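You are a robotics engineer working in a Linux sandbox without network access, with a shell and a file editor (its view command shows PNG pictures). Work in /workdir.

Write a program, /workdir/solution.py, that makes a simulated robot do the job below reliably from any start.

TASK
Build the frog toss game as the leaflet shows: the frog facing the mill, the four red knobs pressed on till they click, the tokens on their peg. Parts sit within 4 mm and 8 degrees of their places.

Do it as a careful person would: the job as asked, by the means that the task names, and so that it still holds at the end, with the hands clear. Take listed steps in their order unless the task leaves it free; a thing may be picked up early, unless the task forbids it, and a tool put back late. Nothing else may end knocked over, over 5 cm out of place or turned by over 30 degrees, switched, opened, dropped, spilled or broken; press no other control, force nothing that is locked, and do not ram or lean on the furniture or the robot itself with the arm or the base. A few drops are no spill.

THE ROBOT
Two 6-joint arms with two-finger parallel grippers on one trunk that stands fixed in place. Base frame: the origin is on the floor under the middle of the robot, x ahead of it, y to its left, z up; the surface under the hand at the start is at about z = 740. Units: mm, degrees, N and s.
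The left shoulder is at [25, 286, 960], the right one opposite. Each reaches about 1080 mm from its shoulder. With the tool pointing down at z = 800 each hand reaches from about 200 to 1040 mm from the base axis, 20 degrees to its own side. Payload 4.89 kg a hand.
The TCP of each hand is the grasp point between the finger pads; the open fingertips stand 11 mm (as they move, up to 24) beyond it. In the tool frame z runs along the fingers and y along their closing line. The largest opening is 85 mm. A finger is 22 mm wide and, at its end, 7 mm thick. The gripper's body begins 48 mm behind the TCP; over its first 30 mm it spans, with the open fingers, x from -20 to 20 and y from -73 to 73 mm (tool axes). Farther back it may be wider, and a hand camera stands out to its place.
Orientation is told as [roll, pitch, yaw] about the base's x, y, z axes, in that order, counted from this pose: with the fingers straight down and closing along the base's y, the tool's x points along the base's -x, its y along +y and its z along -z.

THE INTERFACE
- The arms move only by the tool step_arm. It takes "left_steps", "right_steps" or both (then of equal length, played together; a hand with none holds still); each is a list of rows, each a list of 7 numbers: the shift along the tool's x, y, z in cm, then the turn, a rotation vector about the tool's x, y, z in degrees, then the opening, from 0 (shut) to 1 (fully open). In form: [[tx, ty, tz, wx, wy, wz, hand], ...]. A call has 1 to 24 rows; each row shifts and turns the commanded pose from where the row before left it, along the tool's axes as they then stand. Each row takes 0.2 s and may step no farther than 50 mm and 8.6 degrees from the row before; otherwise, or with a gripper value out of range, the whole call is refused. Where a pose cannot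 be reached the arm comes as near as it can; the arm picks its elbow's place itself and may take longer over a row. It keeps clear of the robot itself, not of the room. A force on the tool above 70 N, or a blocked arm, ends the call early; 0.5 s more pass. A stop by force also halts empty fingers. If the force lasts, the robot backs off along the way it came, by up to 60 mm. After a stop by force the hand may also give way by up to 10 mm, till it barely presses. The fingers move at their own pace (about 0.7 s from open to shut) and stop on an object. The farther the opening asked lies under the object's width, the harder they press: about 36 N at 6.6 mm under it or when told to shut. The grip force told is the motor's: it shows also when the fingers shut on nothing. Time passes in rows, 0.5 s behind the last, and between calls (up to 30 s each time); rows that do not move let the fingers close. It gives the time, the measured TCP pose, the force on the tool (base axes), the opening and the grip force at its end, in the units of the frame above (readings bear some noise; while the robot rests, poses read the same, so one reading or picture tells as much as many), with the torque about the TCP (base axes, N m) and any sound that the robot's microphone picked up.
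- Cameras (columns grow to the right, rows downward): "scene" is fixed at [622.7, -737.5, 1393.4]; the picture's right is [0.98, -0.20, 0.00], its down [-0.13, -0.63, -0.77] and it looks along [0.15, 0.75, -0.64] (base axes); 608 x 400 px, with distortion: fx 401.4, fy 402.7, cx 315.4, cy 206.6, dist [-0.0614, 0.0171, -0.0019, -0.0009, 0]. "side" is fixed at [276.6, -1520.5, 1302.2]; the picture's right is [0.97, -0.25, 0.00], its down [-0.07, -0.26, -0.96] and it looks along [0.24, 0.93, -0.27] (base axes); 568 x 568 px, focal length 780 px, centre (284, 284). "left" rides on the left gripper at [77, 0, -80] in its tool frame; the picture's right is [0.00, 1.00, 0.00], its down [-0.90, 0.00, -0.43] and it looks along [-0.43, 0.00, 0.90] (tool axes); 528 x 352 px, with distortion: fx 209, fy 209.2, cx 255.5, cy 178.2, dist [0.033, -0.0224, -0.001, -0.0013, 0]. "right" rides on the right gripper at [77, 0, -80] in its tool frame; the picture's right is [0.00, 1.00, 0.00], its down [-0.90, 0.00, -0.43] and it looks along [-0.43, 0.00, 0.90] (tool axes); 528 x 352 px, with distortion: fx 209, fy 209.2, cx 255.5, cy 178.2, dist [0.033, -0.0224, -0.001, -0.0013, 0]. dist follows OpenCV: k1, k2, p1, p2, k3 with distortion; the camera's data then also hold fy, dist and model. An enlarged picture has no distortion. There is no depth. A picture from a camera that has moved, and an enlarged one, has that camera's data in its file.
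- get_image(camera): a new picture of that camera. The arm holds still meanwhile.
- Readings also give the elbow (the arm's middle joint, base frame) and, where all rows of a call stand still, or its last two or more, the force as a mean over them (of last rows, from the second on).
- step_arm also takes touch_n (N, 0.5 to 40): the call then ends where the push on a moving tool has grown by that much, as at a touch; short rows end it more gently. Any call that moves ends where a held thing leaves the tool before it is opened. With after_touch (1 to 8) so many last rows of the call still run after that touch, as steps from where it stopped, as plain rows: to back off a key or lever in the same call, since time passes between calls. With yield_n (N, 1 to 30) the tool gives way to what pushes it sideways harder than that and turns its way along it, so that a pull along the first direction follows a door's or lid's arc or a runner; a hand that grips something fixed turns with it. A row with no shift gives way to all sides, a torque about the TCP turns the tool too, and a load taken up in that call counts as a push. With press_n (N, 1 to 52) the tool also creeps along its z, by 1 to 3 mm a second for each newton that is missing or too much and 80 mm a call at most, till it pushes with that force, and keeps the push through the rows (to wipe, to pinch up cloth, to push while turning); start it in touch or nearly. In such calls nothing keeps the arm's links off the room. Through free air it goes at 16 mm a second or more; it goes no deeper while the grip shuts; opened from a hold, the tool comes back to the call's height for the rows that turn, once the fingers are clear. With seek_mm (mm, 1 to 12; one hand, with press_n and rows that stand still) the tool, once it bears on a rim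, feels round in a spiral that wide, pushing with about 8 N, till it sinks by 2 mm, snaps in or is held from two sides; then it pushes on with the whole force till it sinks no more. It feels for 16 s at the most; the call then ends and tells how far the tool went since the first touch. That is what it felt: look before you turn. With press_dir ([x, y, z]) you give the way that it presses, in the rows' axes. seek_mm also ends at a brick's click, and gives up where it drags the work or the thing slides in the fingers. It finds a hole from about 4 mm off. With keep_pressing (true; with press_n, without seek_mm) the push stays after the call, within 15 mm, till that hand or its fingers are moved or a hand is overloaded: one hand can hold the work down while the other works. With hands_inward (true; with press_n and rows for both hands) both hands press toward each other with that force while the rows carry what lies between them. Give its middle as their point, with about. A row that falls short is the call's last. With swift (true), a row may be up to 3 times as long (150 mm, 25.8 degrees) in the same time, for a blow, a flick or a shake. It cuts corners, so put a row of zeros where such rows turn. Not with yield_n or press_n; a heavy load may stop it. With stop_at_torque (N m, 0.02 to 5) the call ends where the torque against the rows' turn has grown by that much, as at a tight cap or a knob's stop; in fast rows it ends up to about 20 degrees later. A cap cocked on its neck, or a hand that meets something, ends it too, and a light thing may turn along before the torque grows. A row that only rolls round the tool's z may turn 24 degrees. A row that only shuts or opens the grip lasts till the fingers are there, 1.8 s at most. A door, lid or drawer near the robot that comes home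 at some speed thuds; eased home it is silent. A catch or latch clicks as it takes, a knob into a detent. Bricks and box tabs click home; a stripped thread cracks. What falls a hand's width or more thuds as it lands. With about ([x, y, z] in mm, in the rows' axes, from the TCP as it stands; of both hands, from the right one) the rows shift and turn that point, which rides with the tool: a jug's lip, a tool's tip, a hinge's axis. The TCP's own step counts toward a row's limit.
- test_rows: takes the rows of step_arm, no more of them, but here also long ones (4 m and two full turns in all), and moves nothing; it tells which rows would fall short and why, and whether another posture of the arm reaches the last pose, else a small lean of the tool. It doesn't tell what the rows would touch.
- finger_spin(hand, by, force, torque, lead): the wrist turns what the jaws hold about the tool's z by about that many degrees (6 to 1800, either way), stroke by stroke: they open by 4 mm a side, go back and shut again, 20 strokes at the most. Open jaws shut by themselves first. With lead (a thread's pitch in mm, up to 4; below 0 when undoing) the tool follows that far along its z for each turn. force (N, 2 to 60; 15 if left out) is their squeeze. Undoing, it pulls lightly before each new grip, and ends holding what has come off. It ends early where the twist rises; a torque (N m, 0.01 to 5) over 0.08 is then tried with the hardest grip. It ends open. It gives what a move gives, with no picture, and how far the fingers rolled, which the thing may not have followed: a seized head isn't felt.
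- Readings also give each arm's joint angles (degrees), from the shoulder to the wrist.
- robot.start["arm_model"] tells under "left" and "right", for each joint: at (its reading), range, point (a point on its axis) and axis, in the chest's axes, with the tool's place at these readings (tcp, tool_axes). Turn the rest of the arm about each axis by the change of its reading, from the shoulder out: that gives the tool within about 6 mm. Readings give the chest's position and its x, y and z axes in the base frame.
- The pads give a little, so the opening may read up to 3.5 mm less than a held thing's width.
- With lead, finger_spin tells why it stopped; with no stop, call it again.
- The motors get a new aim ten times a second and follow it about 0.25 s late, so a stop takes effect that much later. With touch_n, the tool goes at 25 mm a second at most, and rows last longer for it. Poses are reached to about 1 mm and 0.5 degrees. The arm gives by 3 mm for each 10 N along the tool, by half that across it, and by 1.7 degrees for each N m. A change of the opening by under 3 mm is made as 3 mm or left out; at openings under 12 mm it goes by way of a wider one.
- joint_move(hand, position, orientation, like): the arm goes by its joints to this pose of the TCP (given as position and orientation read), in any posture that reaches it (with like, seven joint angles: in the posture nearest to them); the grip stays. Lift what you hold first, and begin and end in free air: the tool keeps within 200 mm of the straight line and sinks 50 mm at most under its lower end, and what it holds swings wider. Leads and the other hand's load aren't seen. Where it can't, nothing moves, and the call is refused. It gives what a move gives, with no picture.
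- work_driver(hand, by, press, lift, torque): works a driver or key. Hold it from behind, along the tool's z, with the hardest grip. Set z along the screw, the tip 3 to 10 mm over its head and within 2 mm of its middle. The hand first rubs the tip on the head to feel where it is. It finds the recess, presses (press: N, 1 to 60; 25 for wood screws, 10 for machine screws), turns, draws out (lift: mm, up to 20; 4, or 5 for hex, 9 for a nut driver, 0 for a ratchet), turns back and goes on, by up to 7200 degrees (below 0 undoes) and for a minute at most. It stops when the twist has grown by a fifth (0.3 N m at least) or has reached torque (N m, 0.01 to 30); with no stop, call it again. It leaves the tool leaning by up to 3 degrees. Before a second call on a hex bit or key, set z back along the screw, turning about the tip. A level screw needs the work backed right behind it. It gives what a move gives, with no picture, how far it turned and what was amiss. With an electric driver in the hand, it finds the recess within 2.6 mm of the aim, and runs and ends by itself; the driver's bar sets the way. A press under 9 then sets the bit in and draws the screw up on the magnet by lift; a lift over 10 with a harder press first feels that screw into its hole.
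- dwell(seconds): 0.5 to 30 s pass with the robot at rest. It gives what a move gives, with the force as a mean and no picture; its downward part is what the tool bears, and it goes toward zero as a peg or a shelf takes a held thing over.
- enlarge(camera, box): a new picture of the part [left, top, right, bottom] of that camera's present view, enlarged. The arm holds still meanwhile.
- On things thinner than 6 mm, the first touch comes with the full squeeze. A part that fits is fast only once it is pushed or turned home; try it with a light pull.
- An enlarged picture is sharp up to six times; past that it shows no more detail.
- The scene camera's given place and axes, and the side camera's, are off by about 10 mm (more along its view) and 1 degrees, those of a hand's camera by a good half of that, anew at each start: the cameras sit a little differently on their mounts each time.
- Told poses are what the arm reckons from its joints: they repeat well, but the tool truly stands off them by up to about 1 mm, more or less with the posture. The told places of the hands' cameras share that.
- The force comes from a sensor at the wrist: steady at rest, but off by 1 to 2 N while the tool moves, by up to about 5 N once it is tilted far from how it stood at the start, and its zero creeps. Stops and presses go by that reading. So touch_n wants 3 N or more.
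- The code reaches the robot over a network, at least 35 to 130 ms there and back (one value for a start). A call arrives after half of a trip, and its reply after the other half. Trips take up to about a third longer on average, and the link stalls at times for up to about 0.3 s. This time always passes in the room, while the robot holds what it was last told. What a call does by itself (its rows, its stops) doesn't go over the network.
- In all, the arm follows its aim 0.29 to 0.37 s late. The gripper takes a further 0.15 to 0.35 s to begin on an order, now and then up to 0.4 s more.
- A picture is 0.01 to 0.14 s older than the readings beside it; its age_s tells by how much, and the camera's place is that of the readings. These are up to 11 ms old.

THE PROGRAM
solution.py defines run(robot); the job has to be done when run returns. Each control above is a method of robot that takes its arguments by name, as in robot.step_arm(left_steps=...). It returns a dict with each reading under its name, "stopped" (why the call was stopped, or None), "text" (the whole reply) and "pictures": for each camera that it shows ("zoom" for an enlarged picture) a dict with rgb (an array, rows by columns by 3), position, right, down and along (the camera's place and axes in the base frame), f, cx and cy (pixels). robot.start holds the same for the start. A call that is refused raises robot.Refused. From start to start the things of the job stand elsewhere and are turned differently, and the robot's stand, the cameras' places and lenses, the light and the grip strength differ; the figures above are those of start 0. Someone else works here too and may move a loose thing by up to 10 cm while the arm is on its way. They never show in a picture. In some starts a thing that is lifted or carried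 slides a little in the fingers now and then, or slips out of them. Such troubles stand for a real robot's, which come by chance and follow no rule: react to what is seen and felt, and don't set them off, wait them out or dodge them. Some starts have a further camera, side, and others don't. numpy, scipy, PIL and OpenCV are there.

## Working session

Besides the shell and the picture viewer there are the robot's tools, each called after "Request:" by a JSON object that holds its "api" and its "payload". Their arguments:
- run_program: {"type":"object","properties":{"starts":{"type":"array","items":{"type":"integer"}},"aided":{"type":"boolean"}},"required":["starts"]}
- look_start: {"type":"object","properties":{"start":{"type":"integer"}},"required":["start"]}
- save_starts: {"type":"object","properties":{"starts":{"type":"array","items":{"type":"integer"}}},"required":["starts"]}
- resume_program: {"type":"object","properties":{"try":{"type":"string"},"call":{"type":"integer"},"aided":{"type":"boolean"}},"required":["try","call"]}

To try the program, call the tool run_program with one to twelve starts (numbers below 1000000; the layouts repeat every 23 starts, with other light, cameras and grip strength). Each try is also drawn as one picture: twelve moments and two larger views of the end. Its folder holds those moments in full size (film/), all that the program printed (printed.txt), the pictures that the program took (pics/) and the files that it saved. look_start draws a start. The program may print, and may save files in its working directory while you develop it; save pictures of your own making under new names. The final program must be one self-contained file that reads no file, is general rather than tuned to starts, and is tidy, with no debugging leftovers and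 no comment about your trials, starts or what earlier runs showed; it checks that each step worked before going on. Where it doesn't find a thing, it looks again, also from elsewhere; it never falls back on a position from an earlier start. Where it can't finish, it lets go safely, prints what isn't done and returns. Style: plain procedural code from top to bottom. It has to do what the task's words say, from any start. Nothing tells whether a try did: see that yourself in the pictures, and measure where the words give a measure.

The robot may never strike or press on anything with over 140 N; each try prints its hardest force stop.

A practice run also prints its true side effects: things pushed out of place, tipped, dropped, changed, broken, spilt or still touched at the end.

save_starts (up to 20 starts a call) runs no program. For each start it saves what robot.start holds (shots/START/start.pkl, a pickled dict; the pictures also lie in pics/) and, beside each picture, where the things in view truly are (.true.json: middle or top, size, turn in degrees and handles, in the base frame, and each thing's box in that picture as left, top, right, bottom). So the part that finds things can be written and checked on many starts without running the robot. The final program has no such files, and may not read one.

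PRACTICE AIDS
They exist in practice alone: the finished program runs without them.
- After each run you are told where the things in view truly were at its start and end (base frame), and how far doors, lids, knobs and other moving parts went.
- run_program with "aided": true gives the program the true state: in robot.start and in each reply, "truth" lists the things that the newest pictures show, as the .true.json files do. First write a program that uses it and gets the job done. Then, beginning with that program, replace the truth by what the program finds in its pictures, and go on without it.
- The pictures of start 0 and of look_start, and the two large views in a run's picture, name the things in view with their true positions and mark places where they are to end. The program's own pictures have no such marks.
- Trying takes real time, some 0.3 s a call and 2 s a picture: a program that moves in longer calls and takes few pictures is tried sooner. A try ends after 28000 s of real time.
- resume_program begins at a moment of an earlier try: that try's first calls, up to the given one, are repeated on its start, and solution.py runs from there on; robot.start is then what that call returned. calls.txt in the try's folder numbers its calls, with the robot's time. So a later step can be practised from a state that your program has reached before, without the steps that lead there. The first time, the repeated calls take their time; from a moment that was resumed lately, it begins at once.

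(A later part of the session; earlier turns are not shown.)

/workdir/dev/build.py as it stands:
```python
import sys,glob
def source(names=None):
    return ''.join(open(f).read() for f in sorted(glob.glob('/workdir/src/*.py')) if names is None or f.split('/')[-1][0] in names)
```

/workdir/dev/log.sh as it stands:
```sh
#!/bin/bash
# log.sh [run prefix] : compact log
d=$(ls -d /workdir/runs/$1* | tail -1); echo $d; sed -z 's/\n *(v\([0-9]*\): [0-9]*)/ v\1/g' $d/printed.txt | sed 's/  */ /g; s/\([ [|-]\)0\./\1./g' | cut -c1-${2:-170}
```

```bash
cd /workdir; dev/log.sh 021_start64 150 | head -260
```

```text
/workdir/runs/021_start64
 68 stock [('cabinet', [671.0, 133.0, 776.0], 0, 1.0), ('deck', [638.0, 419.0, 763.0], 0, 1.0), ('tray', [705.0, -155.0, 758.0], 0, 1.0), ('back board
--- call 114 cpu 62
 68 PLAN long divider left seat cost 1.3 width 6 tilts 0 0 [883. 489. 767.]
 106 hover long divider left found .91 [-.58 .68 .39 |-.77 .12 -.01] open 30.0 v2
 112 shut gap 6.1 of 6.0 [ .09 .39 -.44 | .01 -.12 -.02] [.1, .4, .4]
 123 look [.87 .71] 1 part [ .42 -.22 .12 | .22 -.79 .05] base [-.58 .00 -.00 | .00 -.00 .03] v3
 125 look [.86 .72] 1 part [ .04 -.06 -.12 | .03 .01 .01] base [-.01 -.12 -.00 | .00 -.00 -.02] v4
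 134 lined [ .06 -.28 .35 | .30 .14 .08] foot .44
 137 entry 0 False [ .16 -.48 -5.25 | .30 .14 .08] [.1, -.1, .6]
 137 look [.88 .7 ] 1 part [ .04 .02 .04 | .00 .04 -.01] base [-.02 -.03 -.00 | .00 -.00 -.00] v5
 145 down True [-.37 -.27 .61 |-.09 -.12 -.00] [.4, .1, .4]
 145 look [.91 .77] 1 part [-.56 -.00 -.01 |-.13 .15 -.02] base [ .51 -.17 -.00 |-.00 -.00 .00] v6
 145 foot [.4 .6]
 149 SET long divider .92 [ .32 .19 .51 | .11 .05 -.02] [.4 .6] v7
--- call 185 cpu 66
 149 PLAN short divider left seat cost 1.7 width 6 tilts 0 0 [840. 482. 767.]
 158 hover short divider left found .97 [-.29 1.51 .54 | .35 .12 -.03] open 30.0 v8
 164 shut gap 6.1 of 6.0 [ .01 .56 -.23 |-.04 .10 -.03] [-.3, .1, .0]
 174 look [.89 .77] 1 part [-1.14 -.02 -.11 | .23 -.45 .01] base [ .26 .12 -.00 |-.00 -.00 .00] v9
 176 look [.91 .76] 1 part [ .22 .05 .21 | .18 -.06 .04] base [-.04 -.14 -.00 | .00 -.00 .02] v10
 184 lined [-.12 .12 .22 |-.03 -.09 -.03] foot .22
 187 entry 0 False [-.02 .12 -5.38 |-.03 -.09 -.03] [.0, -.2, .4]
 187 look [.9 .74] 1 part [-.02 -.01 .11 | .07 .01 -.04] base [ .10 -.09 -.00 | .00 .00 -.02] v11
 195 down False [ .25 .40 .21 |-.00 -.02 .03] [-.7, .5, 3.7]
 195 look [.88 .76] 1 part [-.02 .04 -.26 |-.10 -.04 .01] base [ .13 .08 -.00 | .00 .00 -.00] v12
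 195 foot [.3 .5]
 200 SET short divider .88 [-.00 -.05 .66 | .05 -.17 .02] [.1 .8] v13
--- call 254 cpu 70
 200 PLAN deck left seat cost 2.3 width 44 tilts 0 0 [638. 419. 763.]
 208 hover deck left found .86 [-.26 .29 .05 |-.05 -.04 -.05] open 68.0 v14
 216 shut gap 44.2 of 44.0 [ .10 -.03 .42 | .05 .05 -.14] [-.5, .5, -.1]
 227 look [.85 .56] 1 part [-.19 -.24 -.33 |-.08 .00 .00] base [ .20 .92 -.00 | .00 .00 .38] v15
 229 look [.85 .57] 1 part [ .05 -.00 .00 | .04 .02 .02] base [ .04 .15 -.00 | .00 .00 .01] v16
 238 lined [-.09 .12 .25 | .07 .11 .13] foot .51
 240 entry 0 True [ .13 -.41 .05 | .02 -.09 .13] [.4, .3, -1.4]
 242 look [.85 .6 ] 1 part [ .01 .04 -.04 | .00 -.19 .00] base [ .01 .03 -.00 | .00 .00 -.03] v17
 257 lined [ .03 .41 .63 | .21 -.13 -.05] foot .52
 259 entry 1 True [ .48 .23 .16 | .09 -.20 -.05] [-.2, -.1, -1.3]
 264 seek [-.14 -.59 -22.67 | .44 .74 -.35] the left tool went since the first touch: [-.2, -.9, -22.6] / stopped in row 3 (left hand): it sank and be
 265 down False [ .26 -.65 .33 | .39 .54 -.45] [-1.4, .4, 3.0]
 265 look [.85 .62] 1 part [ .08 .12 -.55 | .16 -.76 .00] base [ .09 -.11 -.00 | .00 .00 -.35] v18
 265 foot [.9 1.3]
 270 SET deck .88 [-.09 .02 .15 |-.05 .06 -.06] [.3 .4] v19
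--- call 329 cpu 74
 270 PLAN knob right seat cost 1.5 width 19 tilts 0 0 [ 889. -244. 753.]
 290 hover knob right found .85 [ .25 .25 .25 |-.35 .88 .86] open 30.6 v20
 296 shut gap 18.9 of 18.6 [-.35 -.22 -.41 |-.03 -.01 .06] [-.1, -.4, .8]
 308 look [.76 .88] 1 part [-.12 -.18 -.24 | .58 1.71 -.18] base [ .24 -.10 -.00 |-.00 .00 -.03] v21
 310 look [.78 .87] 1 part [-.20 .20 .26 | .16 .14 -.19] base [ .06 -.28 -.00 |-.00 .00 .01] v22
 315 lined [-.19 .13 -.03 | .21 .14 .01] foot .23
 317 entry 0 False [-.09 .63 -5.23 | .21 .14 .01] [-.2, -.2, .6]
 320 down True [ .11 .43 1.77 | .21 .14 .01] [-.2, .0, 1.7]
 320 look [.76 .87] 1 part [ .18 -.08 -.24 |-.23 -.32 -.14] base [-.06 .24 -.00 |-.00 .00 -.02] v23
 320 foot [.2 2. ]
 324 SET knob .94 [-.23 .03 1.79 | .82 -.79 .36] [.2 1.8] v24
 330 knob touch right [ .33 .26 .99 | .05 -.09 -.00]
 SOUND 372 heard: snap
 332 pressed 20 True [ .43 .76 -.11 | .06 -.31 -.00]
--- call 373 cpu 85
 333 PLAN knob right seat cost 2.1 width 19 tilts 15 15 [916. -53. 752.]
 351 hover knob right found .90 [-.47 .08 .27 | .63 .67 .61] open 37.6 v25
 357 shut gap 18.2 of 18.6 [ .43 .26 .50 | .01 -.00 .17] [.9, .7, .5]
 369 look [.85 .74] 1 part [ .48 -.04 -.14 |-.10 .39 .11] base [-.27 -.25 .00 |-.00 .00 -.04] v26
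 371 look [.82 .77] 1 part [-.03 .12 .08 | .04 .13 -.17] base [ .01 .07 .00 |-.00 .00 .07] v27
 380 lined [ .15 .23 .32 |-.04 .20 -.13] foot .27
 383 entry 0 False [ .05 .23 -5.38 |-.04 .20 -.13] [.1, -1.2, 1.0]
 385 down True [-.02 .18 1.42 |-.12 .15 -.11] [.4, -1.6, .7]
 385 look [.84 .72] 1 part [ .13 -.08 -.30 |-.05 -.08 -.23] base [-.15 .03 .00 |-.00 .00 -.02] v28
 385 foot [.2 1.7]
 389 SET knob .94 [-.09 -.09 1.73 | .10 .15 .60] [.1 1.7] v29
 394 knob touch right [ .33 .19 1.57 | .09 .05 -.20]
 SOUND 414 heard: snap
 396 pressed 20 True [ .73 .89 -.13 | .14 -.04 -.30]
--- call 415 cpu 94
 398 PLAN knob right seat cost 7.1 width 19 tilts 44 45 [597. -30. 765.]
 407 hover knob right found .83 [ .27 -.21 .20 |-.66 -.87 .25] open 37.6 v30
 413 shut gap 18.9 of 18.6 [ .11 -.26 -.40 | .25 .02 .20] [1.7, -2.0, .9]
 427 look [.82 .89] 1 part [ .03 .04 -.08 |-.31 -1.03 .19] base [ .15 .40 -.00 |-.00 .00 .05] v31
 428 look [.83 .89] 1 part [-.19 -.05 -.10 |-.27 -.02 .14] base [-.01 .05 -.00 |-.00 .00 -.00] v32
 432 lined [-.03 -.05 -.26 |-.08 -.16 .13] foot .06
 434 entry 0 False [-.13 .05 -4.96 |-.08 -.16 .13] [1.1, .7, .9]
 436 down False [-.27 -.02 1.64 | .22 -.16 .23] [.8, .4, 6.0]
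 436 look [.84 .87] 1 part [ .16 -.12 .10 | .32 .27 -.13] base [-.21 -.09 -.00 |-.00 .00 -.03] v33
 436 foot [.1 1.5]
 441 SET knob .94 [ .07 .17 1.71 |-.71 .04 1.71] [.1 1.7] v34
 452 knob touch right [ .37 .57 1.12 | .10 -.00 -.40]
 SOUND 453 heard: snap
 454 pressed 20 True [ .67 .57 -.28 | .20 -.20 -.40]
--- call 454 cpu 99
 456 PLAN knob right aside to [ 716. -230. 765.] t88 cost 14.1 width 25 tilts 2 8 [ 788. -204. 765.]
 489 hover knob right found .87 [ 1.34 .04 .21 | 1.10 -.16 .45] open 49.0 v35
 495 shut gap 25.3 of 25.0 [ 1.00 .38 -.44 | .03 .11 -.36] [.2, .0, .6]
 504 put down [-.23 .35 .09 | .08 -.08 -.07]
--- call 464 cpu 140
 508 PLAN knob right seat cost 7.2 width 19 tilts 44 45 [ 704. -225. 765.]
 513 hover knob right found .42 [ .07 .96 -.03 |-.11 -.15 -5.27] open 42.6 v36
 522 hover knob right found .57 [ .73 2.61 -.03 | .24 .55 -10.35] open 42.6 v37
 528 shut gap 18.9 of 18.6 [-.13 .26 .08 | .13 -.23 .18] [-.1, 2.5, .8]
 540 look [.83 .87] 1 part [-.08 -.44 -.10 | 6.07 -1.74 -5.41] base [ .06 .10 .00 |-.00 .00 -.00] v38
 542 look [.84 .88] 1 part [-.19 .01 -.19 | .35 -.59 -.40] base [ .09 .01 .00 |-.00 .00 .02] v39
 544 lined [-.14 -.01 .22 |-.04 -.31 .03] foot .14
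 547 entry 0 False [-.44 .09 -4.78 |-.04 -.31 .03] [1.0, 1.9, 1.1]
 549 down False [ .04 .09 1.22 | .19 -.49 .03] [.3, 1.9, 6.1]
 549 look [.85 .86] 1 part [-.17 .08 -.11 |-.10 .62 -.09] base [-.02 -.01 -.00 |-.00 .00 -.04] v40
 549 foot [.2 1.4]
 553 SET knob .96 [ .08 -.04 1.57 |-.46 .19 -.63] [.1 1.6] v41
 564 knob touch left [ .39 -.57 1.36 |-.01 -.22 .10]
 SOUND 503 heard: snap
 566 pressed 20 True [ .89 -.87 -.04 | .02 -.36 .10]
--- call 504 cpu 144
 568 PLAN frog right seat cost 1.6 width 31 tilts 0 0 [ 666. -342. 767.]
 576 hover frog right found .79 [-.05 .69 .42 |-.32 .27 -.62] open 54.8 v42
 582 shut gap 30.7 of 30.8 [-.11 -.62 -.68 | .14 .19 -.01] [.4, -.2, 1.0]
 593 look [.69 .88] 1 part [-.46 .17 -.30 |-.28 .54 .48] base [-.23 -.32 .00 |-.00 .00 -.03] v43
 595 look [.68 .86] 1 part [ .19 .03 .15 |-.18 -.09 -.06] base [-.03 .13 .00 |-.00 .00 .03] v44
 600 lined [-.17 -.08 -.28 |-.06 .12 .07] foot .20
 602 entry 0 False [ .13 .02 -5.28 |-.06 .12 .07] [.5, -.1, -2.1]
 605 down False [ .49 -.07 .96 |-.25 .17 .07] [.3, .2, .5]
 605 look [.64 .84] 1 part [ .03 .05 .05 | .34 .56 .16] base [ .06 -.03 .00 |-.00 .00 -.00] v45
 605 foot [.6 1.1]
 609 SET frog .63 [-.29 -.31 1.05 | .92 .37 -.19] [.5 1.2] v46
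--- call 537 cpu 146
 609 PLAN back board right seat cost 1.3 width 8 tilts 0 0 [ 835. -155. 791.]
 619 hover back board right found .97 [ .19 .18 .26 | .62 -.27 .05] open 32.0 v47
 625 shut gap 8.0 of 8.0 [ .08 .22 .09 |-.20 -.10 -.09] [.2, .2, .3]
 645 look [.9 .9] 1 part [ .49 -.15 .38 | .02 -.39 -.07] base [ .35 .05 -.00 |-.00 .00 -.07] v48
 647 look [.9 .89] 1 part [-.17 -.03 -.01 | .07 -.07 -.00] base [ .13 -.01 -.00 |-.00 .00 .00] v49
 656 lined [ .07 .19 .22 | .24 -.06 .13] foot .34
 659 entry 0 False [-.19 -.38 -5.48 |-.26 -.03 .02] [.2, .5, -.6]
 659 look [.91 .89] 1 part [ .17 -.03 -.19 | .05 .01 -.08] base [-.21 .11 -.00 |-.00 .00 -.01] v50
 662 down False [ .69 -.43 .20 |-.20 .04 .21] [.3, .4, .9]
 662 look [.92 .89] 1 part [-.30 .04 .25 |-.00 -.04 .07] base [ .18 -.03 -.00 |-.00 .00 .02] v51
 662 foot [ .5 -. ]
 666 SET back board .96 [-.27 .19 -.04 | .12 -.05 .13] [.5 . ] v52
--- call 606 cpu 150
 666 PLAN post right seat cost 1.3 width 12 tilts 0 0 [ 512. -199. 762.]
 678 hover post right found .92 [ .09 .37 .08 | .04 -.02 -.08] open 31.0 v53
 684 shut gap 12.2 of 12.0 [-.32 .25 -.09 |-.15 .00 .08] [.4, .2, .1]
 705 look [.7 .89] 1 part [ .63 -.19 -1.03 |-.98 .27 -.78] base [-.31 -.09 .00 |-.00 .00 .04] v54
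 707 look [.7 .88] 1 part [ .08 .36 -.33 | 1.73 -1.04 1.37] base [ .02 -.09 .00 |-.00 .00 .03] v55
 715 lined [-.24 -.03 -.39 | .07 -.13 -.20] foot .26
 718 entry 0 False [-.04 .07 -4.59 | .07 -.13 -.20] [.7, .3, .1]
 720 down False [-.04 -.23 .91 | .07 -.13 -.20] [.0, .4, 4.0]
 720 look [.71 .89] 1 part [ .13 .10 .46 |-.37 1.26 -.08] base [ .16 -.17 .00 |-.00 .00 .01] v56
 720 foot [.5 .6]
 724 SET post .76 [ .27 .18 .28 | .73 -.15 .21] [.6 .4] v57
--- call 644 cpu 155
 724 PLAN post left seat cost 1.3 width 16 tilts 0 0 [ 523. -139. 761.]
 737 hover post left found .89 [ .88 .01 -.04 |-.10 -.37 .23] open 40.0 v58
 743 shut gap 16.0 of 16.0 [-.12 .16 .13 | .09 -.11 -.03] [-.2, .2, .2]
 756 look [.61 .89] 7 part [-.08 -.17 -1.37 | .41 -.73 -.25] base [-.10 .05 -.00 |-.00 .00 -.01] v59
 759 look [.63 .88] 1 part [ .27 -.09 .09 |-.07 .31 .04] base [ .22 .02 .00 | .00 .00 -.00] v60
 761 look [.63 .87] 1 part [ .01 .02 -.09 |-.03 .05 .14] base [ .00 .02 .00 |-.00 .00 -.01] v61
 766 lined [-.06 .20 -.06 |-.02 .07 .31] foot .24
 768 entry 0 False [-.16 -.10 -4.56 |-.02 .07 .31] [-.4, -.2, -.4]
 771 down False [ .02 -.17 .64 |-.11 .10 .31] [-1.1, -.1, 3.8]
 771 look [.67 .85] 1 part [-.30 -.03 .06 | .55 .24 .13] base [-.11 -.01 .00 |-.00 .00 .01] v62
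 771 foot [.5 .7]
 775 SET post .81 [-.43 -.13 .19 | .22 .34 -.23] [.6 .2] v63
--- call 684 cpu 159
 775 PLAN mill left seat cost 1.5 width 27 tilts 0 0 [734. -80. 769.]
 787 hover mill left found .83 [ .15 .34 -.17 | .33 -.19 -.02] open 51.2 v64
 793 shut gap 27.2 of 27.2 [ .09 -.37 -.32 | .18 -.17 .13] [-.2, -.2, .4]
 805 look [.78 .87] 1 part [ .49 -.19 -1.10 | .10 .98 .01] base [-.35 .00 .00 |-.00 .00 -.03] v65
 807 look [.74 .88] 1 part [-.10 -.01 -.16 | .00 -.06 .06] base [ .05 -.05 .00 |-.00 .00 -.00] v66
 822 lined [ .32 -.39 .61 | .17 .00 -.03] foot .51
 824 entry 0 False [ .52 -.59 -4.99 | .17 .00 -.03] [-.1, .1, -.5]
 826 down False [ .50 -.26 1.31 |-.02 .06 -.13] [-.7, .7, 4.9]
 826 look [.69 .89] 1 part [-.02 -.10 .18 |-.06 -.09 -.09] base [ .09 .20 .00 |-.00 .00 .02] v67
 826 foot [.7 1.2]
 830 SET mill .69 [-.28 .45 .85 |-.32 -.23 -.12] [.6 1. ] v68
--- call 724 cpu 162
 830 PLAN bridge right seat cost 1.3 width 14 tilts 0 0 [ 913. -323. 768.]
 840 hover bridge right found .93 [ .34 .56 .12 | .32 -.01 .04] open 38.0 v69
 846 shut gap 14.1 of 14.0 [ .48 -.56 .94 |-.01 .18 -.09] [.0, .2, .7]
 857 look [.8 .87] 1 part [-.08 .02 -.24 |-.74 .08 .04] base [ .32 .01 .00 |-.00 .00 -.03] v70
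 859 look [.82 .89] 1 part [-.07 -.04 .13 |-.02 -.07 .02] base [-.09 .04 .00 |-.00 .00 .01] v71
 864 lined [ .14 -.12 -.32 |-.08 .04 -.11] foot .22
 867 entry 0 False [ .54 .18 -5.22 |-.08 .04 -.11] [-.1, .0, -.2]
 869 down False [ .24 .21 .18 |-.05 .13 -.11] [.8, -.3, 2.7]
 869 look [.86 .89] 1 part [ .11 .05 .24 | .12 .03 .02] base [-.08 .18 .00 |-.00 .00 -.01] v72
 869 foot [ .5 -. ]
 873 SET bridge .95 [-.46 -.19 .01 | .10 -.09 -.11] [.5 .1] v73
--- call 757 cpu 165
 873 PLAN bridge right seat cost 2.9 width 14 tilts 15 15 [ 965. -140. 768.]
 889 hover bridge right found .94 [ .00 .22 .13 |-.11 -.02 .08] open 38.0 v74
 894 shut gap 14.1 of 14.0 [ .25 -.29 -.31 |-.23 -.15 .02] [.2, .3, .4]
 896 TROUBLE the right arm finds no clear way
 909 put down [ .33 -.08 .06 |-.00 .00 .30]
--- call 769 cpu 172
 912 PLAN bridge left seat cost 1.3 width 14 tilts 0 0 [860. 49. 768.]
 922 hover bridge left found .93 [-.03 -.24 .50 | .60 -.35 .62] open 38.0 v75
 928 shut gap 14.1 of 14.0 [-.16 -.07 -.49 |-.17 -.12 .17] [.3, -.1, .4]
 941 look [.8 .9] 1 part [-.79 -.26 .55 |-.18 .55 .06] base [ .26 -.21 .00 |-.00 -.00 .06] v76
 943 look [.81 .89] 1 part [-.01 .05 -.22 | .05 -.07 .02] base [-.01 .01 .00 |-.00 .00 .00] v77
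 946 lined [ .04 -.09 -.60 | .18 -.14 .12] foot .15
 949 entry 0 False [ .34 -.19 -4.60 | .18 -.14 .12] [-.1, -.8, .3]
 951 down False [ .44 .01 .10 | .18 -.14 .12] [-2.7, .4, 4.7]
 951 look [.85 .91] 1 part [ .00 .05 .13 |-.14 -.01 .06] base [ .01 .02 .00 |-.00 .00 -.02] v78
 951 foot [.5 . ]
 956 SET bridge .98 [-.29 -.19 -.04 |-.02 .04 .09] [ .4 -. ] v79
--- call 806 cpu 174
 956 PLAN token left seat cost 2.0 width 32 tilts 1 0 [ 573. -155. 769.]
 979 hover token left found .90 [-.02 -.11 .06 | 1.42 .15 .36] open 56.0 v80
 986 shut gap 30.7 of 32.0 [-.34 .06 .41 | .02 .29 .07] [-.5, -.5, .5]
 996 look [.67 .88] 1 part [ .46 .05 -.53 |-1.12 -3.19 -.02] base [-.04 .38 .00 |-.00 .00 -.00] v81
 998 look [.63 .9 ] 1 part [ .17 -.01 -.32 |-.14 -.29 -.03] base [ .05 -.37 -.00 |-.00 -.00 -.02] v82
 1003 lined [ .17 -.04 -.19 |-.19 .11 .04] foot .18
 1006 entry 0 False [ .07 -.04 -4.99 |-.19 .11 .14] [-.7, .2, .1]
 1010 down False [-.13 .16 .21 |-.19 .11 .14] [-.7, .0, 1.5]
 1010 look [.69 .86] 1 part [-.70 .12 .65 | .45 3.49 .12] base [-.00 .20 -.00 |-.00 -.00 .01] v83
 1010 foot [ .6 -.5]
 1014 SET token .79 [ .14 .40 -.36 | 1.02 -1.54 .51] [ .5 -.4] v84
--- call 844 cpu 186
 1014 PLAN token left seat cost 3.2 width 32 tilts 1 0 [573. -80. 769.]
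 1030 hover token left found .94 [ .21 -.72 -.12 | 2.39 2.26 1.30] open 56.0 v85
 1036 shut gap 32.0 of 32.0 [ .20 -.34 .40 | .07 -.17 .19] [-.3, .5, .7]
 1050 look [.81 .92] 1 part [ .67 -.09 -.54 |-.59 -.07 -.16] base [-.10 -.28 .00 |-.00 .00 .06] v86
 1052 look [.84 .87] 1 part [-.10 -.01 .10 | .01 -.12 -.11] base [ .19 .06 .00 |-.00 .00 -.04] v87
 1065 lined [ .32 -.23 .13 |-.07 -.07 -.19] foot .40
 1067 entry 0 False [ .62 .17 -5.07 |-.07 -.07 -.19] [-.8, -.5, .2]
 1071 down False [ .40 .13 -.27 |-.16 -.02 -.19] [-1.6, -.1, 3.8]
 1071 look [.79 .87] 1 part [-.08 -.23 .12 |-1.12 .31 .02] base [-.16 -.01 .00 |-.00 .00 -.01] v88
 1071 foot [ .7 -.4]
 1076 SET token .79 [-.41 .45 .10 | .74 -1.41 -.86] [.6 .1] v89
--- call 883 cpu 194
 1076 PLAN token left seat cost 3.2 width 32 tilts 2 0 [ 573. -230. 769.]
 1089 hover token left found .91 [ .19 .24 .04 | .65 .90 -.08] open 56.0 v90
 1095 shut gap 30.7 of 32.0 [ .34 .17 -.14 |-.04 .10 .22] [-.2, -.3, 1.1]
 1106 look [.69 .88] 1 part [ .10 -.36 -.18 | .67 -.16 -.14] base [ .30 -.05 .00 |-.00 .00 .05] v91
 1108 look [.74 .88] 1 part [-.02 .02 -.06 | .13 -.08 .22] base [-.08 -.19 .00 |-.00 .00 -.02] v92
 1110 lined [-.16 .03 .06 |-.11 -.19 -.26] foot .16
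 1113 entry 0 False [-.06 .03 -5.54 |-.11 -.19 -.26] [.2, -.1, .0]
 1116 down False [-.49 .01 .66 |-.16 -.10 -.26] [-.2, -.5, 3.6]
 1116 look [.69 .86] 1 part [-.61 .00 .92 |-1.00 -.46 -.02] base [-.20 .10 .00 |-.00 .00 -.05] v93
 1116 foot [ .3 -.3]
 1120 SET token .69 [ .56 -.01 -.34 | .60 .72 -.49] [ .5 -.3] v94
Not done: []
```

```bash
cd /workdir; for s in 60 63 65 66 67 68 69; do echo "== $s"; grep -h -E "TROUBLE|lost at|gone:|stock|Error|aside|seek|adopted|no place to w" runs/021_start$s/printed.txt | cut -c1-170 | sed 's/  */ /g' | head -40; done
```

```text
== 60
 72 stock [('cabinet', [722.0, 63.0, 776.0], 0, 1.0), ('deck', [701.0, 389.0, 763.0], 0, 1.0), ('tray', [735.0, -244.0, 758.0], 0, 1.0), ('back board', [865.0, -241.0, 
 319 seek [-0.16 0.53 -10.74 | 0.13 0.47 0.13] the right tool went since the first touch: [0.1, 0.4, -8.6] / stopped in row 3 (right hand): it sank and bears again, o
 389 seek [-0.36 0.52 -10.74 |-0.21 0.02 0.17] the right tool went since the first touch: [0.0, 0.7, -1.3] / heard: snap / stopped in row 3 (right hand): it sank and 
 407 TROUBLE the knob has not clicked
 419 TROUBLE the knob has not clicked
 431 TROUBLE the knob has not clicked
 443 TROUBLE the knob has not clicked
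 456 TROUBLE the knob has not clicked
 468 TROUBLE the knob has not clicked
 480 TROUBLE the knob has not clicked
 492 TROUBLE the knob has not clicked
 561 TROUBLE the knob has not clicked
 629 TROUBLE the knob has not clicked
 693 TROUBLE the knob has not clicked
 761 TROUBLE the knob has not clicked
 816 TROUBLE the knob has not clicked
 880 TROUBLE the knob has not clicked
 905 TROUBLE the right arm finds no clear way
 937 TROUBLE the left arm finds no clear way
 1008 TROUBLE the knob has not clicked
 1056 TROUBLE the token sits askew in the fingers
 1059 TROUBLE there is no place to put the token down
 1059 TROUBLE there is no place to put the token down
 1059 TROUBLE there is no place to put the token down
 1059 TROUBLE there is no place to put the token down
 1059 TROUBLE there is no place to put the token down
 1059 TROUBLE there is no place to put the token down
== 63
 68 stock [('cabinet', [741.0, 188.0, 776.0], 0, 1.0), ('deck', [635.0, 524.0, 763.0], 0, 1.0), ('tray', [705.0, -105.0, 758.0], 0, 1.0), ('back board', [835.0, -105.0,
 337 seek [-0.59 -0.23 -10.93 | 0.13 -0.29 0.17] the left tool went since the first touch: [-1.0, -0.3, -9.8] / heard: snap / stopped in row 3 (left hand): it sank and 
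 354 TROUBLE the knob has not clicked
 366 TROUBLE the knob has not clicked
 377 TROUBLE the knob has not clicked
 389 TROUBLE the knob has not clicked
 401 TROUBLE the knob has not clicked
 413 TROUBLE the knob has not clicked
 424 TROUBLE the knob has not clicked
 436 TROUBLE the knob has not clicked
 436 PLAN frog right aside to [560. 150. 740.] t0 cost 7.7 width 31 tilts 14 15 [ 980. -151. 767.]
 499 TROUBLE the knob has not clicked
 551 TROUBLE the knob has not clicked
 617 TROUBLE the knob has not clicked
 691 TROUBLE the knob has not clicked
 754 stock [('post', [911.0, 202.0, 745.0], 90, 0.93)] missing []
 754 TROUBLE the post lies where no hand can take it
 790 stock [('post', [909.0, 228.0, 751.0], 92, 0.86)] missing []
 790 TROUBLE the post lies where no hand can take it
 826 stock [('post', [687.0, 257.0, 794.0], 53, 0.86)] missing []
 826 TROUBLE the post lies where no hand can take it
 874 stock [] missing ['post']
 956 stock [('post', [906.0, 225.0, 758.0], 97, 0.8)] missing []
 956 PLAN post left aside to [ 683. -270. 748.] t90 cost 16.9 width 44 tilts 11 15 [906. 225. 758.]
 998 TROUBLE the post could not be gripped
 1030 stock [('post', [709.0, 213.0, 812.0], 1, 1.17)] missing []
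 1030 PLAN post left aside to [570. 150. 740.] t0 cost 8.5 width 12 tilts 1 0 [709. 213. 812.]
 1084 TROUBLE the knob has not clicked
 1149 TROUBLE the knob has not clicked
 1149 PLAN bridge right aside to [ 704. -149. 763.] t90 cost 20.2 width 58 tilts 15 15 [609. 59. 747.]
 1191 TROUBLE the knob has not clicked
 1191 PLAN bridge left aside to [651. 420. 740.] t0 cost 12.7 width 58 tilts 30 60 [ 704. -121. 763.]
 1240 TROUBLE the knob has not clicked
 1284 TROUBLE the knob has not clicked
 1355 TROUBLE the knob has not clicked
 1413 TROUBLE the knob has not clicked
 1476 TROUBLE the knob has not clicked
== 65
 73 stock [('cabinet', [659.0, 233.0, 776.0], 0, 1.0), ('deck', [665.0, 594.0, 763.0], 0, 1.0), ('tray', [706.0, -55.0, 758.0], 0, 1.0), ('back board', [836.0, -54.0, 7
 285 seek [-0.81 -0.93 -22.25 | 0.22 0.16 0.07] the left tool went since the first touch: [-0.3, -1.1, -22.2] / stopped in row 3 (left hand): it sank and bears again, 
 428 PLAN knob left aside to [652. 17. 765.] t88 cost 14.6 width 25 tilts 23 8 [ 801. -115. 765.]
 647 stock [] missing ['knob']
 647 TROUBLE no knob is found
 733 stock [] missing ['knob']
 733 TROUBLE no knob is found
 819 stock [('knob', [611.0, -540.0, 749.0], 92, 0.74)] missing []
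 853 TROUBLE the knob could not be gripped
 884 stock [] missing ['knob']
 969 stock [] missing ['knob']
 969 TROUBLE no knob is found
 1055 stock [] missing ['knob']
 1055 TROUBLE no knob is found
 1140 stock [] missing ['knob']
 1140 TROUBLE no knob is found
 1227 stock [] missing ['knob']
 1227 TROUBLE no knob is found
 1527 TROUBLE the left arm finds no clear way
 1607 TROUBLE the right arm finds no clear way
 1641 TROUBLE the left arm finds no clear way
 1674 TROUBLE the left arm finds no clear way
 1772 TROUBLE the token sits askew in the fingers
 1775 TROUBLE there is no place to put the token down
 1775 TROUBLE there is no place to put the token down
 1775 TROUBLE there is no place to put the token down
 1775 TROUBLE there is no place to put the token down
 1775 TROUBLE there is no place to put the token down
 1775 TROUBLE there is no place to put the token down
== 66
 72 stock [('cabinet', [817.0, 176.0, 776.0], 0, 1.0), ('deck', [740.0, 487.0, 763.0], 0, 1.0), ('tray', [806.0, -155.0, 758.0], 0, 1.0), ('back board', [936.0, -155.0,
 548 stock [] missing ['knob']
 548 TROUBLE no knob is found
 630 stock [] missing ['knob']
 630 TROUBLE no knob is found
 713 stock [('knob', [737.0, -244.0, 764.0], 87, 1.5)] missing []
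 978 seek [ 0.11 0.05 -8.43 |-0.20 -0.58 -0.67] the left tool went since the first touch: [-0.1, 0.0, -3.6]
 1154 PLAN bridge left aside to [750. 410. 740.] t0 cost 7.7 width 58 tilts 15 15 [982. 110. 769.]
 1200 TROUBLE the left arm finds no clear way
 1230 TROUBLE the left arm finds no clear way
 1264 TROUBLE the left arm finds no clear way
 1289 TROUBLE the left arm finds no clear way
 1314 TROUBLE the left arm finds no clear way
 1347 TROUBLE the right arm finds no clear way
 1409 TROUBLE the token sits askew in the fingers
 1411 TROUBLE there is no place to put the token down
 1411 TROUBLE there is no place to put the token down
 1411 TROUBLE there is no place to put the token down
 1411 TROUBLE there is no place to put the token down
 1411 TROUBLE there is no place to put the token down
 1411 TROUBLE there is no place to put the token down
== 67
 76 stock [('cabinet', [811.0, 100.0, 776.0], 0, 1.0), ('deck', [703.0, 440.0, 763.0], 0, 1.0), ('tray', [754.0, -205.0, 758.0], 0, 1.0), ('back board', [884.0, -205.0,
 76 PLAN post left aside to [660. -20. 740.] t0 cost 6.6 width 16 tilts 1 0 [ 573. -202. 761.]
 537 seek [-0.16 -0.28 -9.33 | 0.13 -0.28 0.26] the right tool went since the first touch: [-0.1, -0.4, -7.7] / stopped in row 3 (right hand): it sank and bears again, 
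 839 seek [-1.18 -0.55 -8.55 | 0.89 -0.05 -0.12] the left tool went since the first touch: [-0.6, -1.2, -10.3] / stopped in row 3 (left hand): it sank and bears again, o
 960 TROUBLE the right arm finds no clear way
 993 TROUBLE the bridge is not where it was
 1033 stock [('bridge', [619.0, 15.0, 747.0], 90, 1.22)] missing []
 1033 PLAN bridge left aside to [649. -28. 747.] t90 cost 19.7 width 58 tilts 0 0 [619. 15. 747.]
 1067 PLAN bridge right aside to [620. -11. 740.] t0 cost 12.1 width 58 tilts 45 45 [625. -14. 747.]
 1120 TROUBLE the left arm finds no clear way
 1147 TROUBLE the left arm finds no clear way
 1175 TROUBLE the left arm finds no clear way
 1202 TROUBLE the left arm finds no clear way
 1313 TROUBLE the token sits askew in the fingers
 1315 TROUBLE there is no place to put the token down
 1315 TROUBLE there is no place to put the token down
 1315 TROUBLE there is no place to put the token down
 1315 TROUBLE there is no place to put the token down
 1315 TROUBLE there is no place to put the token down
 1315 TROUBLE there is no place to put the token down
== 68
 73 stock [('cabinet', [853.0, 296.0, 776.0], 0, 1.0), ('deck', [768.0, 560.0, 763.0], 0, 1.0), ('tray', [805.0, -55.0, 758.0], 0, 1.0), ('back board', [935.0, -55.0, 7
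 404 PLAN knob left aside to [806. -76. 765.] t88 cost 15.5 width 25 tilts 6 8 [878. 91. 749.]
 516 seek [ 1.45 -0.06 -9.01 | 0.27 -0.63 0.07] the left tool went since the first touch: [0.4, 0.0, -8.2] / stopped in row 3 (left hand): it sank and bears again, or i
 532 PLAN knob right aside to [814. -57. 765.] t88 cost 14.9 width 25 tilts 5 8 [896. -40. 765.]
 652 PLAN frog right aside to [670. 130. 740.] t0 cost 6.8 width 41 tilts 1 0 [ 908. -261. 767.]
 836 PLAN post right aside to [660. 240. 740.] t0 cost 11.7 width 12 tilts 46 45 [1033. 30. 761.]
 941 TROUBLE the left arm finds no clear way
 941 TROUBLE the left arm finds no clear way
 1064 PLAN bridge right aside to [650. 139. 740.] t0 cost 11.7 width 58 tilts 45 45 [ 772. -265. 748.]
 1114 TROUBLE the bridge is not where it was
 1150 stock [('bridge', [626.0, 139.0, 747.0], 90, 1.27)] missing []
 1150 PLAN bridge left aside to [650. 140. 740.] t0 cost 11.7 width 58 tilts 45 45 [626. 139. 747.]
 1197 TROUBLE the left arm finds no clear way
 1231 TROUBLE the left arm finds no clear way
 1256 TROUBLE the left arm finds no clear way
 1286 TROUBLE the left arm finds no clear way
 1315 TROUBLE the left arm finds no clear way
 1493 TROUBLE the token sits askew in the fingers
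 1495 TROUBLE there is no place to put the token down
 1495 TROUBLE there is no place to put the token down
 1495 TROUBLE there is no place to put the token down
 1495 TROUBLE there is no place to put the token down
 1495 TROUBLE there is no place to put the token down
 1495 TROUBLE there is no place to put the token down
== 69
 66 stock [('cabinet', [714.0, 96.0, 776.0], 0, 1.0), ('deck', [632.0, 418.0, 763.0], 0, 1.0), ('tray', [704.0, -205.0, 758.0], 0, 1.0), ('back board', [834.0, -205.0, 
 468 PLAN knob right aside to [ 703. -264. 765.] t88 cost 14.3 width 25 tilts 8 8 [ 905. -309. 748.]
 861 TROUBLE the left arm finds no clear way
```

```bash
cd /workdir; cat dev/p2.py | head -30; cat dev/v.py; cat dev/d7.py; cat dev/all.sh; ls dev shots | tr '\n' ' '; ls runs/021_start66 | grep -v "^v" | tr '\n' ' '
```

```text
from common import *
import build; exec(build.source('abcdefg'))
ims=[];lab=[]
for s,at in eval(sys.argv[1]):
    world.things=[new_thing(*w) for w in pickle.load(open('W%d.pkl'%s,'rb'))];world.failed=[]
    t=min(world.things,key=lambda t:norm(middle_of(t)[:2]-at));L=load(s,globals())
    for p in best_pictures(L,middle_of(t),2): ims.append(overlay(globals(),p,[t],1,230));lab.append('%d %s'%(s,t.kind))
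    for k in SEATS:
        if k==t.kind: break
        world.things=[u for u in world.things if u.kind!=k]
    G=grips(t.kind);T=((t.T@SYMMETRIES[t.kind])[:,None]@G.T).reshape(-1,4,4);W=np.tile(G.width,len(SYMMETRIES[t.kind]))
    k=(T[:,2,2]<-.3)&(abs(T[:,2,1])<.75);T,W=T[k],W[k];out=[]
    for h in HANDS:
        sp=np.minimum(posture(h,T).spare,posture(h,shifted(T,Z*50)).spare)
        for w in np.unique(W):
            k=(W==w)&(sp>2)
            if k.any():
                g=np.min([arm_room(h,T[k],w+o,obstacles(t),6) for o in(0,8)],0);j=g.argmax();out.append('%s w%.0f n%d gap %.1f tilt %.0f yz %.2f'%(h[0],w,k.sum(),g.max(),angle(T[k][j,:3,2],-Z),T[k][j,2,1]))
    print(s,t.kind,middle_of(t).round(),'tilt %.0f'%angle(t.T[:3,2],Z),len(G.T),out)
sheet(ims,6,labels=lab)
"""v.py RUN n[:i,j] ... : overlays of saved looks"""
import sys,glob;sys.path.insert(0,'/workdir/dev')
from common import *
import build;exec(build.source())
def look(run,n):
    P,W,idx,label=pickle.load(open(glob.glob('/workdir/runs/%s*/v%03d.pkl'%(run,n))[0],'rb'))
    world.things=[]
    for d in W:
        t=new_thing(d['kind'],d['T']);vars(t).update(d);world.things.append(t)
    pics=[]
    for d in P:
        p=SimpleNamespace(**d);p.rgb=np.ascontiguousarray(cv2.imdecode(p.rgb,1)[...,::-1]);p.soft=cv2.GaussianBlur(p.rgb,(0,0),.7);p.masks={};pics.append(p)
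    return pics,[world.things[i] for i in idx],label
def draw(p,things,sc=1.):
    im=cv2.resize(p.rgb,None,fx=sc,fy=sc,interpolation=cv2.INTER_CUBIC)
    for t,c in zip(things,[(0,255,255),(255,0,255),(0,255,0)]*9):
        for u in (project(p,outline(t,p)[0])+.5)*sc-.5: cv2.circle(im,(int(u[0]*16),int(u[1]*16)),9,c,-1,cv2.LINE_AA,4)
    return im
def resid(p,things,sc=1.5,reach=1.5):
    im=cv2.resize(p.rgb,None,fx=sc,fy=sc,interpolation=cv2.INTER_CUBIC)
    for t in things:
        P,S=outline(t,p)
        if len(P)<5: continue
        T=edge_terms(p,P,S,crowding(p,P,S),reach);u=project(p,P);n=unit(project(p,P+S/10)-u)[:,::-1]*(1,-1)
        for a,b,c in zip(u,u+T[:,:1]*n,T[:,1]):
            A,B=[tuple((((q+.5)*sc-.5)*16).astype(int)) for q in (a,b)]
            if c>.3: cv2.line(im,A,B,(255,0,0),1,cv2.LINE_AA,4)
            cv2.circle(im,A,12,(0,255,255) if c>.3 else (255,0,255),-1,cv2.LINE_AA,4)
    return im
if __name__=='__main__':
    ims=[];L=[];sc=1.;raw=False;res=False
    for a in sys.argv[2:]:
        if a[0]=='x': sc=float(a[1:]);continue
        if a=='res': res=True;continue
        if a=='raw': raw=True;continue
        n,_,sel=a.partition(':');pics,things,label=look(sys.argv[1],int(n))
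        for i in (map(int,sel.split(',')) if sel else range(len(pics))):
            if res:
                keep=[t.T for t in things]
                for r in(3,1.5): fit(things,[(np.eye(3),(3,)*6)]*len(things),[pics[i]],r)
            ims.append((resid if res else draw)(pics[i],[] if raw else things,max(sc,1)))
            if res:
                for t,T in zip(things,keep): t.T=T
            pass;L.append('%s:%d %s %s %s'%(n,i,label,pics[i].hand,things[0].kind if things else ''))
    sheet(ims,min(len(ims),int(3.01/sc)),labels=L,scale=min(sc,1))
from common import *
import build; exec(build.source('abcdef'))
V=len(sys.argv)>2
for s in eval(sys.argv[1]):
    L=load(s,globals());TR=truth(s);world.things=[];world.logs=[];world.notes=[];t0=time.time()
    find_everything(L)
    print('start',s,'L%d'%(s%23),'%.0fs'%(time.time()-t0),'missing',[k for k in COUNTS if missing(k)]+[k for k in('leaflet','tray') if not all_of(k)],[(round(float(t.merit),2),t.kind) for t in world.things if t.merit<.95])
    for t in world.things:
        c=[q for q in TR if q['kind']==t.kind]
        if not c: continue
        q=min(c,key=lambda q:norm(middle_of(t)-q['centre']));d=norm(middle_of(t)-q['centre']);tilt=angle(t.T[:3,2],Z);P=carry(t.T,t.model.corners)
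        bad=(d>3 or (abs(tilt-q['tilt'])>4 and t.kind!='mill')) and not(t.kind=='knob' and d>15)
        if V or bad: print('    %-12s'%t.kind,middle_of(t).round(1),'d %.1f tilt %.0f/%s yaw %.0f/%s low %.1f'%(d,tilt,q['tilt'],heading(t.T[:3,0]),q['yaw'],P[:,2].min()),'<<<' if bad else '')
    pickle.dump([(t.kind,t.T) for t in world.things],open('W%d.pkl'%s,'wb'))
export OMP_NUM_THREADS=1 OPENBLAS_NUM_THREADS=1
python d7.py "(36,37,38,39,40,42,44,45,48,57,23)" > o1.txt 2>&1 &
python d7.py "range(24,35)" > o2.txt 2>&1; wait; cat o1.txt o2.txt | cut -c1-170 | sed 's/    */ /g'
dev: L6.pkl L6.pkl.m L7.pkl L7.pkl.m L8.pkl L8.pkl.m S13.pkl S23.pkl S24.pkl S25.pkl S26.pkl S27.pkl S28.pkl S29.pkl S30.pkl S31.pkl S32.pkl S33.pkl S34.pkl S36.pkl S37.pkl S38.pkl S39.pkl S40.pkl S42.pkl S44.pkl S45.pkl S48.pkl S57.pkl W23.pkl W24.pkl W25.pkl W26.pkl W27.pkl W28.pkl W29.pkl W30.pkl W31.pkl W32.pkl W33.pkl W34.pkl W36.pkl W37.pkl W38.pkl W39.pkl W40.pkl W42.pkl W44.pkl W45.pkl W48.pkl W57.pkl __pycache__ a.png all.sh b.png ba.py build.py c.png c1.py c2.py c3.py c4.py c5.py c6.py c7.py c8.py common.py d1.py d2.py d3.py d4.py d5.py d6.py d7.py d8.py d9.py f1.py f2.py f3.py harness.py kin.py lib0.py log.sh m1.py m2.py m3.py metro.py o1.txt o2.txt p1.py p2.py q1.py sheet.py sol_main.py t1.py t2.py t3.py t4.py t5.py tab.py v.py  shots: 0 1 10 11 12 13 14 15 16 17 18 19 2 20 21 22 23 24 25 3 36 4 44 5 57 6 7 8 9 calls.txt ck1058.pkl ck1099.pkl ck1138.pkl ck114.pkl ck1175.pkl ck1186.pkl ck1196.pkl ck1207.pkl ck1217.pkl ck1227.pkl ck1237.pkl ck1250.pkl ck185.pkl ck298.pkl ck370.pkl ck408.pkl ck449.pkl ck603.pkl ck717.pkl ck831.pkl ck876.pkl ck917.pkl ck983.pkl film film.png pics printed.txt solution.py 
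```

```bash
cd /workdir; dev/log.sh 021_start66 150 | awk '$1>1090 || /^---/' | tail -75 | head -60; grep -h "^ *[67][0-9] stock" runs/021_start6[356]/printed.txt
```

```text
 1104 SET mill .67 [-.08 .37 .53 |-14.77 .13 -.30] [.6 .6] v77
--- call 1138 cpu 160
 1104 PLAN bridge right seat cost 1.8 width 14 tilts 15 15 [ 926. -326. 768.]
 1118 hover bridge right found .95 [-.34 -.36 .27 | .52 -.93 .09] open 38.0 v78
 1124 shut gap 14.0 of 14.0 [-.21 -.02 .12 |-.07 .21 -.08] [.2, 1.3, -.5]
 1134 look [.86 .85] 1 part [-.01 -.21 .67 | .27 .98 .08] base [-.11 -.14 .00 | .00 .00 -.04] v79
 1136 look [.83 .84] 1 part [ .12 -.06 .25 |-.00 -.00 -.01] base [-.10 .11 .00 |-.00 .00 -.01] v80
 1145 lined [-.29 .07 .31 |-.29 -.04 -.06] foot .30
 1147 entry 0 False [ .11 -.03 -3.89 |-.29 -.04 -.06] [-.1, .6, -1.1]
 1150 down False [ .11 -.13 -.49 |-.29 -.04 -.06] [.3, 1.1, 2.2]
 1150 look [.87 .86] 1 part [-.04 .01 -.38 |-.06 .10 .01] base [ .10 -.11 .00 | .00 .00 .01] v81
 1150 foot [ .1 -.1]
 1154 SET bridge .96 [ .20 -.20 -.12 | .07 .05 .02] [ .2 -.1] v82
--- call 1175 cpu 163
 1154 PLAN bridge left aside to [750. 410. 740.] t0 cost 7.7 width 58 tilts 15 15 [982. 110. 769.]
 1167 hover bridge left found .91 [-.63 -.38 -.24 | .06 -.09 -.05] open 70.0 v83
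 1174 shut gap 58.0 of 58.0 [-.27 .57 -.68 | .06 -.07 .04] [-.4, -1.1, .5]
 1186 put down [ .45 .82 .67 | .13 -.03 .03]
--- call 1186 cpu 167
 1189 PLAN bridge left seat cost 1.3 width 14 tilts 0 0 [750. 410. 768.]
 1193 hover bridge left found .93 [ .27 .40 .28 | .45 -.84 .02] open 38.0 v84
 1199 shut gap 14.0 of 14.0 [-.15 .09 -.77 | .10 -.11 -.12] [.1, -.3, .6]
 1200 TROUBLE the left arm finds no clear way
 1213 put down [ .72 -1.22 .97 | .00 .00 -.00]
--- call 1196 cpu 172
 1217 PLAN bridge left seat cost 2.3 width 58 tilts 0 0 [670. 30. 768.]
 1221 hover bridge left found .95 [ .63 -.82 .11 |-.03 -.03 .06] open 70.0 v85
 1228 shut gap 58.0 of 58.0 [ .12 .56 .04 |-.02 .12 .14] [.1, -.8, .6]
 1230 TROUBLE the left arm finds no clear way
 1249 put down [ .23 -.29 -.02 |-.16 -.32 -.10]
--- call 1207 cpu 179
 1252 PLAN bridge left seat cost 2.3 width 14 tilts 15 15 [750. 410. 768.]
 1256 hover bridge left found .91 [-.34 -.57 .32 | .26 -.36 -.00] open 38.0 v86
 1262 shut gap 14.0 of 14.0 [-.03 .32 .09 | .04 -.16 .00] [-.1, -1.0, .9]
 1264 TROUBLE the left arm finds no clear way
 1277 put down [ .12 -.08 .53 |-.10 -.20 .07]
--- call 1217 cpu 184
 1280 PLAN bridge left seat cost 2.5 width 14 tilts 15 15 [669. 30. 768.]
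 1282 hover bridge left found .93 [-.29 -.33 .36 | .07 -.98 -.01] open 33.0 v87
 1288 shut gap 14.0 of 14.0 [ .04 -.05 -.62 | .03 -.02 .03] [-.7, -.4, .4]
 1289 TROUBLE the left arm finds no clear way
 1300 put down [ .24 .03 .89 | .02 .22 .07]
--- call 1227 cpu 189
 1304 PLAN bridge left seat cost 3.6 width 14 tilts 30 30 [671. 30. 768.]
 1306 hover bridge left found .92 [-.02 .28 .31 |-.30 -.76 -.15] open 33.0 v88
 1312 shut gap 14.0 of 14.0 [-.34 -.05 -.47 |-.11 -.27 .15] [-.9, -.2, .3]
 1314 TROUBLE the left arm finds no clear way
 1325 put down [ .86 -.50 .81 |-.17 -.00 -.00]
--- call 1237 cpu 194
 1328 PLAN bridge right seat cost 6.9 width 14 tilts 45 45 [669. 30. 768.]
 1340 hover bridge right found .94 [ 1.95 .51 .21 | .10 -.30 -.02] open 38.0 v89
 1345 shut gap 14.0 of 14.0 [-.24 -.58 .47 | .32 .10 -.06] [-1.5, .6, -1.4]
 1347 TROUBLE the right arm finds no clear way
 1365 put down [-.66 .10 -.22 | .06 -.04 .23]
--- call 1250 cpu 199
 1369 PLAN token left seat cost 2.0 width 32 tilts 3 0 [ 675. -154. 768.]
 1386 hover token left found .87 [-2.93 -1.29 -.54 |-.28 -1.20 .63] open 56.0 v90
 1392 shut gap 31.2 of 32.0 [ .42 .01 .14 | .33 .21 -.07] [.4, -.4, .3]
 1409 look [.79 .91] 1 part [ .21 -.15 -1.70 | .66 3.69 .09] base [ .06 .11 .00 |-.00 .00 .02] v91
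 1409 TROUBLE the token sits askew in the fingers
   68 stock [('cabinet', [741.0, 188.0, 776.0], 0, 1.0), ('deck', [635.0, 524.0, 763.0], 0, 1.0), ('tray', [705.0, -105.0, 758.0], 0, 1.0), ('back board', [835.0, -105.0, 790.0], 0, 1.0), ('token', [573.0, -30.0, 769.0], 1, 1.0), ('token', [573.0, -104.0, 769.0], 1, 1.0), ('token', [573.0, -180.0, 769.0], 1, 1.0), ('rack', [829.0, 546.0, 751.0], 0, 1.0), ('long divider', [851.0, 550.0, 767.0], 0, 1.0), ('short divider', [807.0, 542.0, 767.0], 0, 1.0), ('leaflet', [989.0, 224.0, 871.0], 0, 1.0), ('frog', [980.0, -151.0, 767.0], 2, 0.93), ('knob', [765.0, -62.0, 765.0], 87, 1.42), ('knob', [615.0, -300.0, 749.0], 87, 1.48), ('knob', [899.0, -136.0, 753.0], 5, 1.18), ('mill', [511.0, -197.0, 752.0], 89, 1.04), ('knob', [513.0, 37.0, 754.0], 1, 1.22), ('bridge', [609.0, 59.0, 747.0], 90, 1.27), ('bridge', [536.0, 82.0, 768.0], 0, 1.19), ('post', [919.0, -72.0, 761.0], 0, 1.11)] missing ['post']
   73 stock [('cabinet', [659.0, 233.0, 776.0], 0, 1.0), ('deck', [665.0, 594.0, 763.0], 0, 1.0), ('tray', [706.0, -55.0, 758.0], 0, 1.0), ('back board', [836.0, -54.0, 791.0], 0, 1.0), ('token', [573.0, 20.0, 769.0], 1, 1.0), ('token', [573.0, -55.0, 769.0], 2, 1.0), ('token', [574.0, -130.0, 769.0], 1, 1.0), ('rack', [874.0, 475.0, 751.0], 0, 1.0), ('long divider', [896.0, 473.0, 767.0], 0, 1.0), ('short divider', [852.0, 477.0, 767.0], 0, 1.0), ('leaflet', [1079.0, 267.0, 871.0], 0, 1.0), ('frog', [764.0, -54.0, 772.0], 0, 1.06), ('knob', [801.0, -115.0, 765.0], 88, 1.28), ('knob', [673.0, -145.0, 765.0], 89, 1.39), ('knob', [836.0, -185.0, 766.0], 87, 1.32), ('mill', [652.0, -228.0, 753.0], 90, 1.27), ('bridge', [796.0, -251.0, 769.0], 0, 1.26), ('bridge', [884.0, 237.0, 768.0], 0, 1.29), ('post', [566.0, -241.0, 761.0], 0, 1.07),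 ('post', [505.0, -72.0, 762.0], 0, 1.0)] missing ['knob']
   72 stock [('cabinet', [817.0, 176.0, 776.0], 0, 1.0), ('deck', [740.0, 487.0, 763.0], 0, 1.0), ('tray', [806.0, -155.0, 758.0], 0, 1.0), ('back board', [936.0, -155.0, 791.0], 0, 1.0), ('token', [674.0, -80.0, 769.0], 2, 1.0), ('token', [674.0, -155.0, 769.0], 2, 1.0), ('token', [674.0, -230.0, 769.0], 3, 1.0), ('rack', [958.0, 433.0, 751.0], 0, 1.0), ('long divider', [979.0, 441.0, 767.0], 0, 1.0), ('short divider', [938.0, 425.0, 768.0], 0, 1.0), ('leaflet', [1173.0, 108.0, 871.0], 0, 1.0), ('frog', [656.0, -326.0, 767.0], 0, 1.01), ('knob', [688.0, 41.0, 752.0], 2, 1.46), ('knob', [636.0, -192.0, 752.0], 1, 1.45), ('knob', [784.0, -257.0, 764.0], 89, 1.4), ('mill', [767.0, -343.0, 751.0], 90, 1.27), ('bridge', [925.0, -327.0, 768.0], 0, 1.33), ('bridge', [982.0, 111.0, 769.0], 0, 1.33), ('post', [641.0, 110.0, 761.0], 0, 1.17), ('post', [976.0, 19.0, 762.0], 1, 1.14)] missing ['knob']
```

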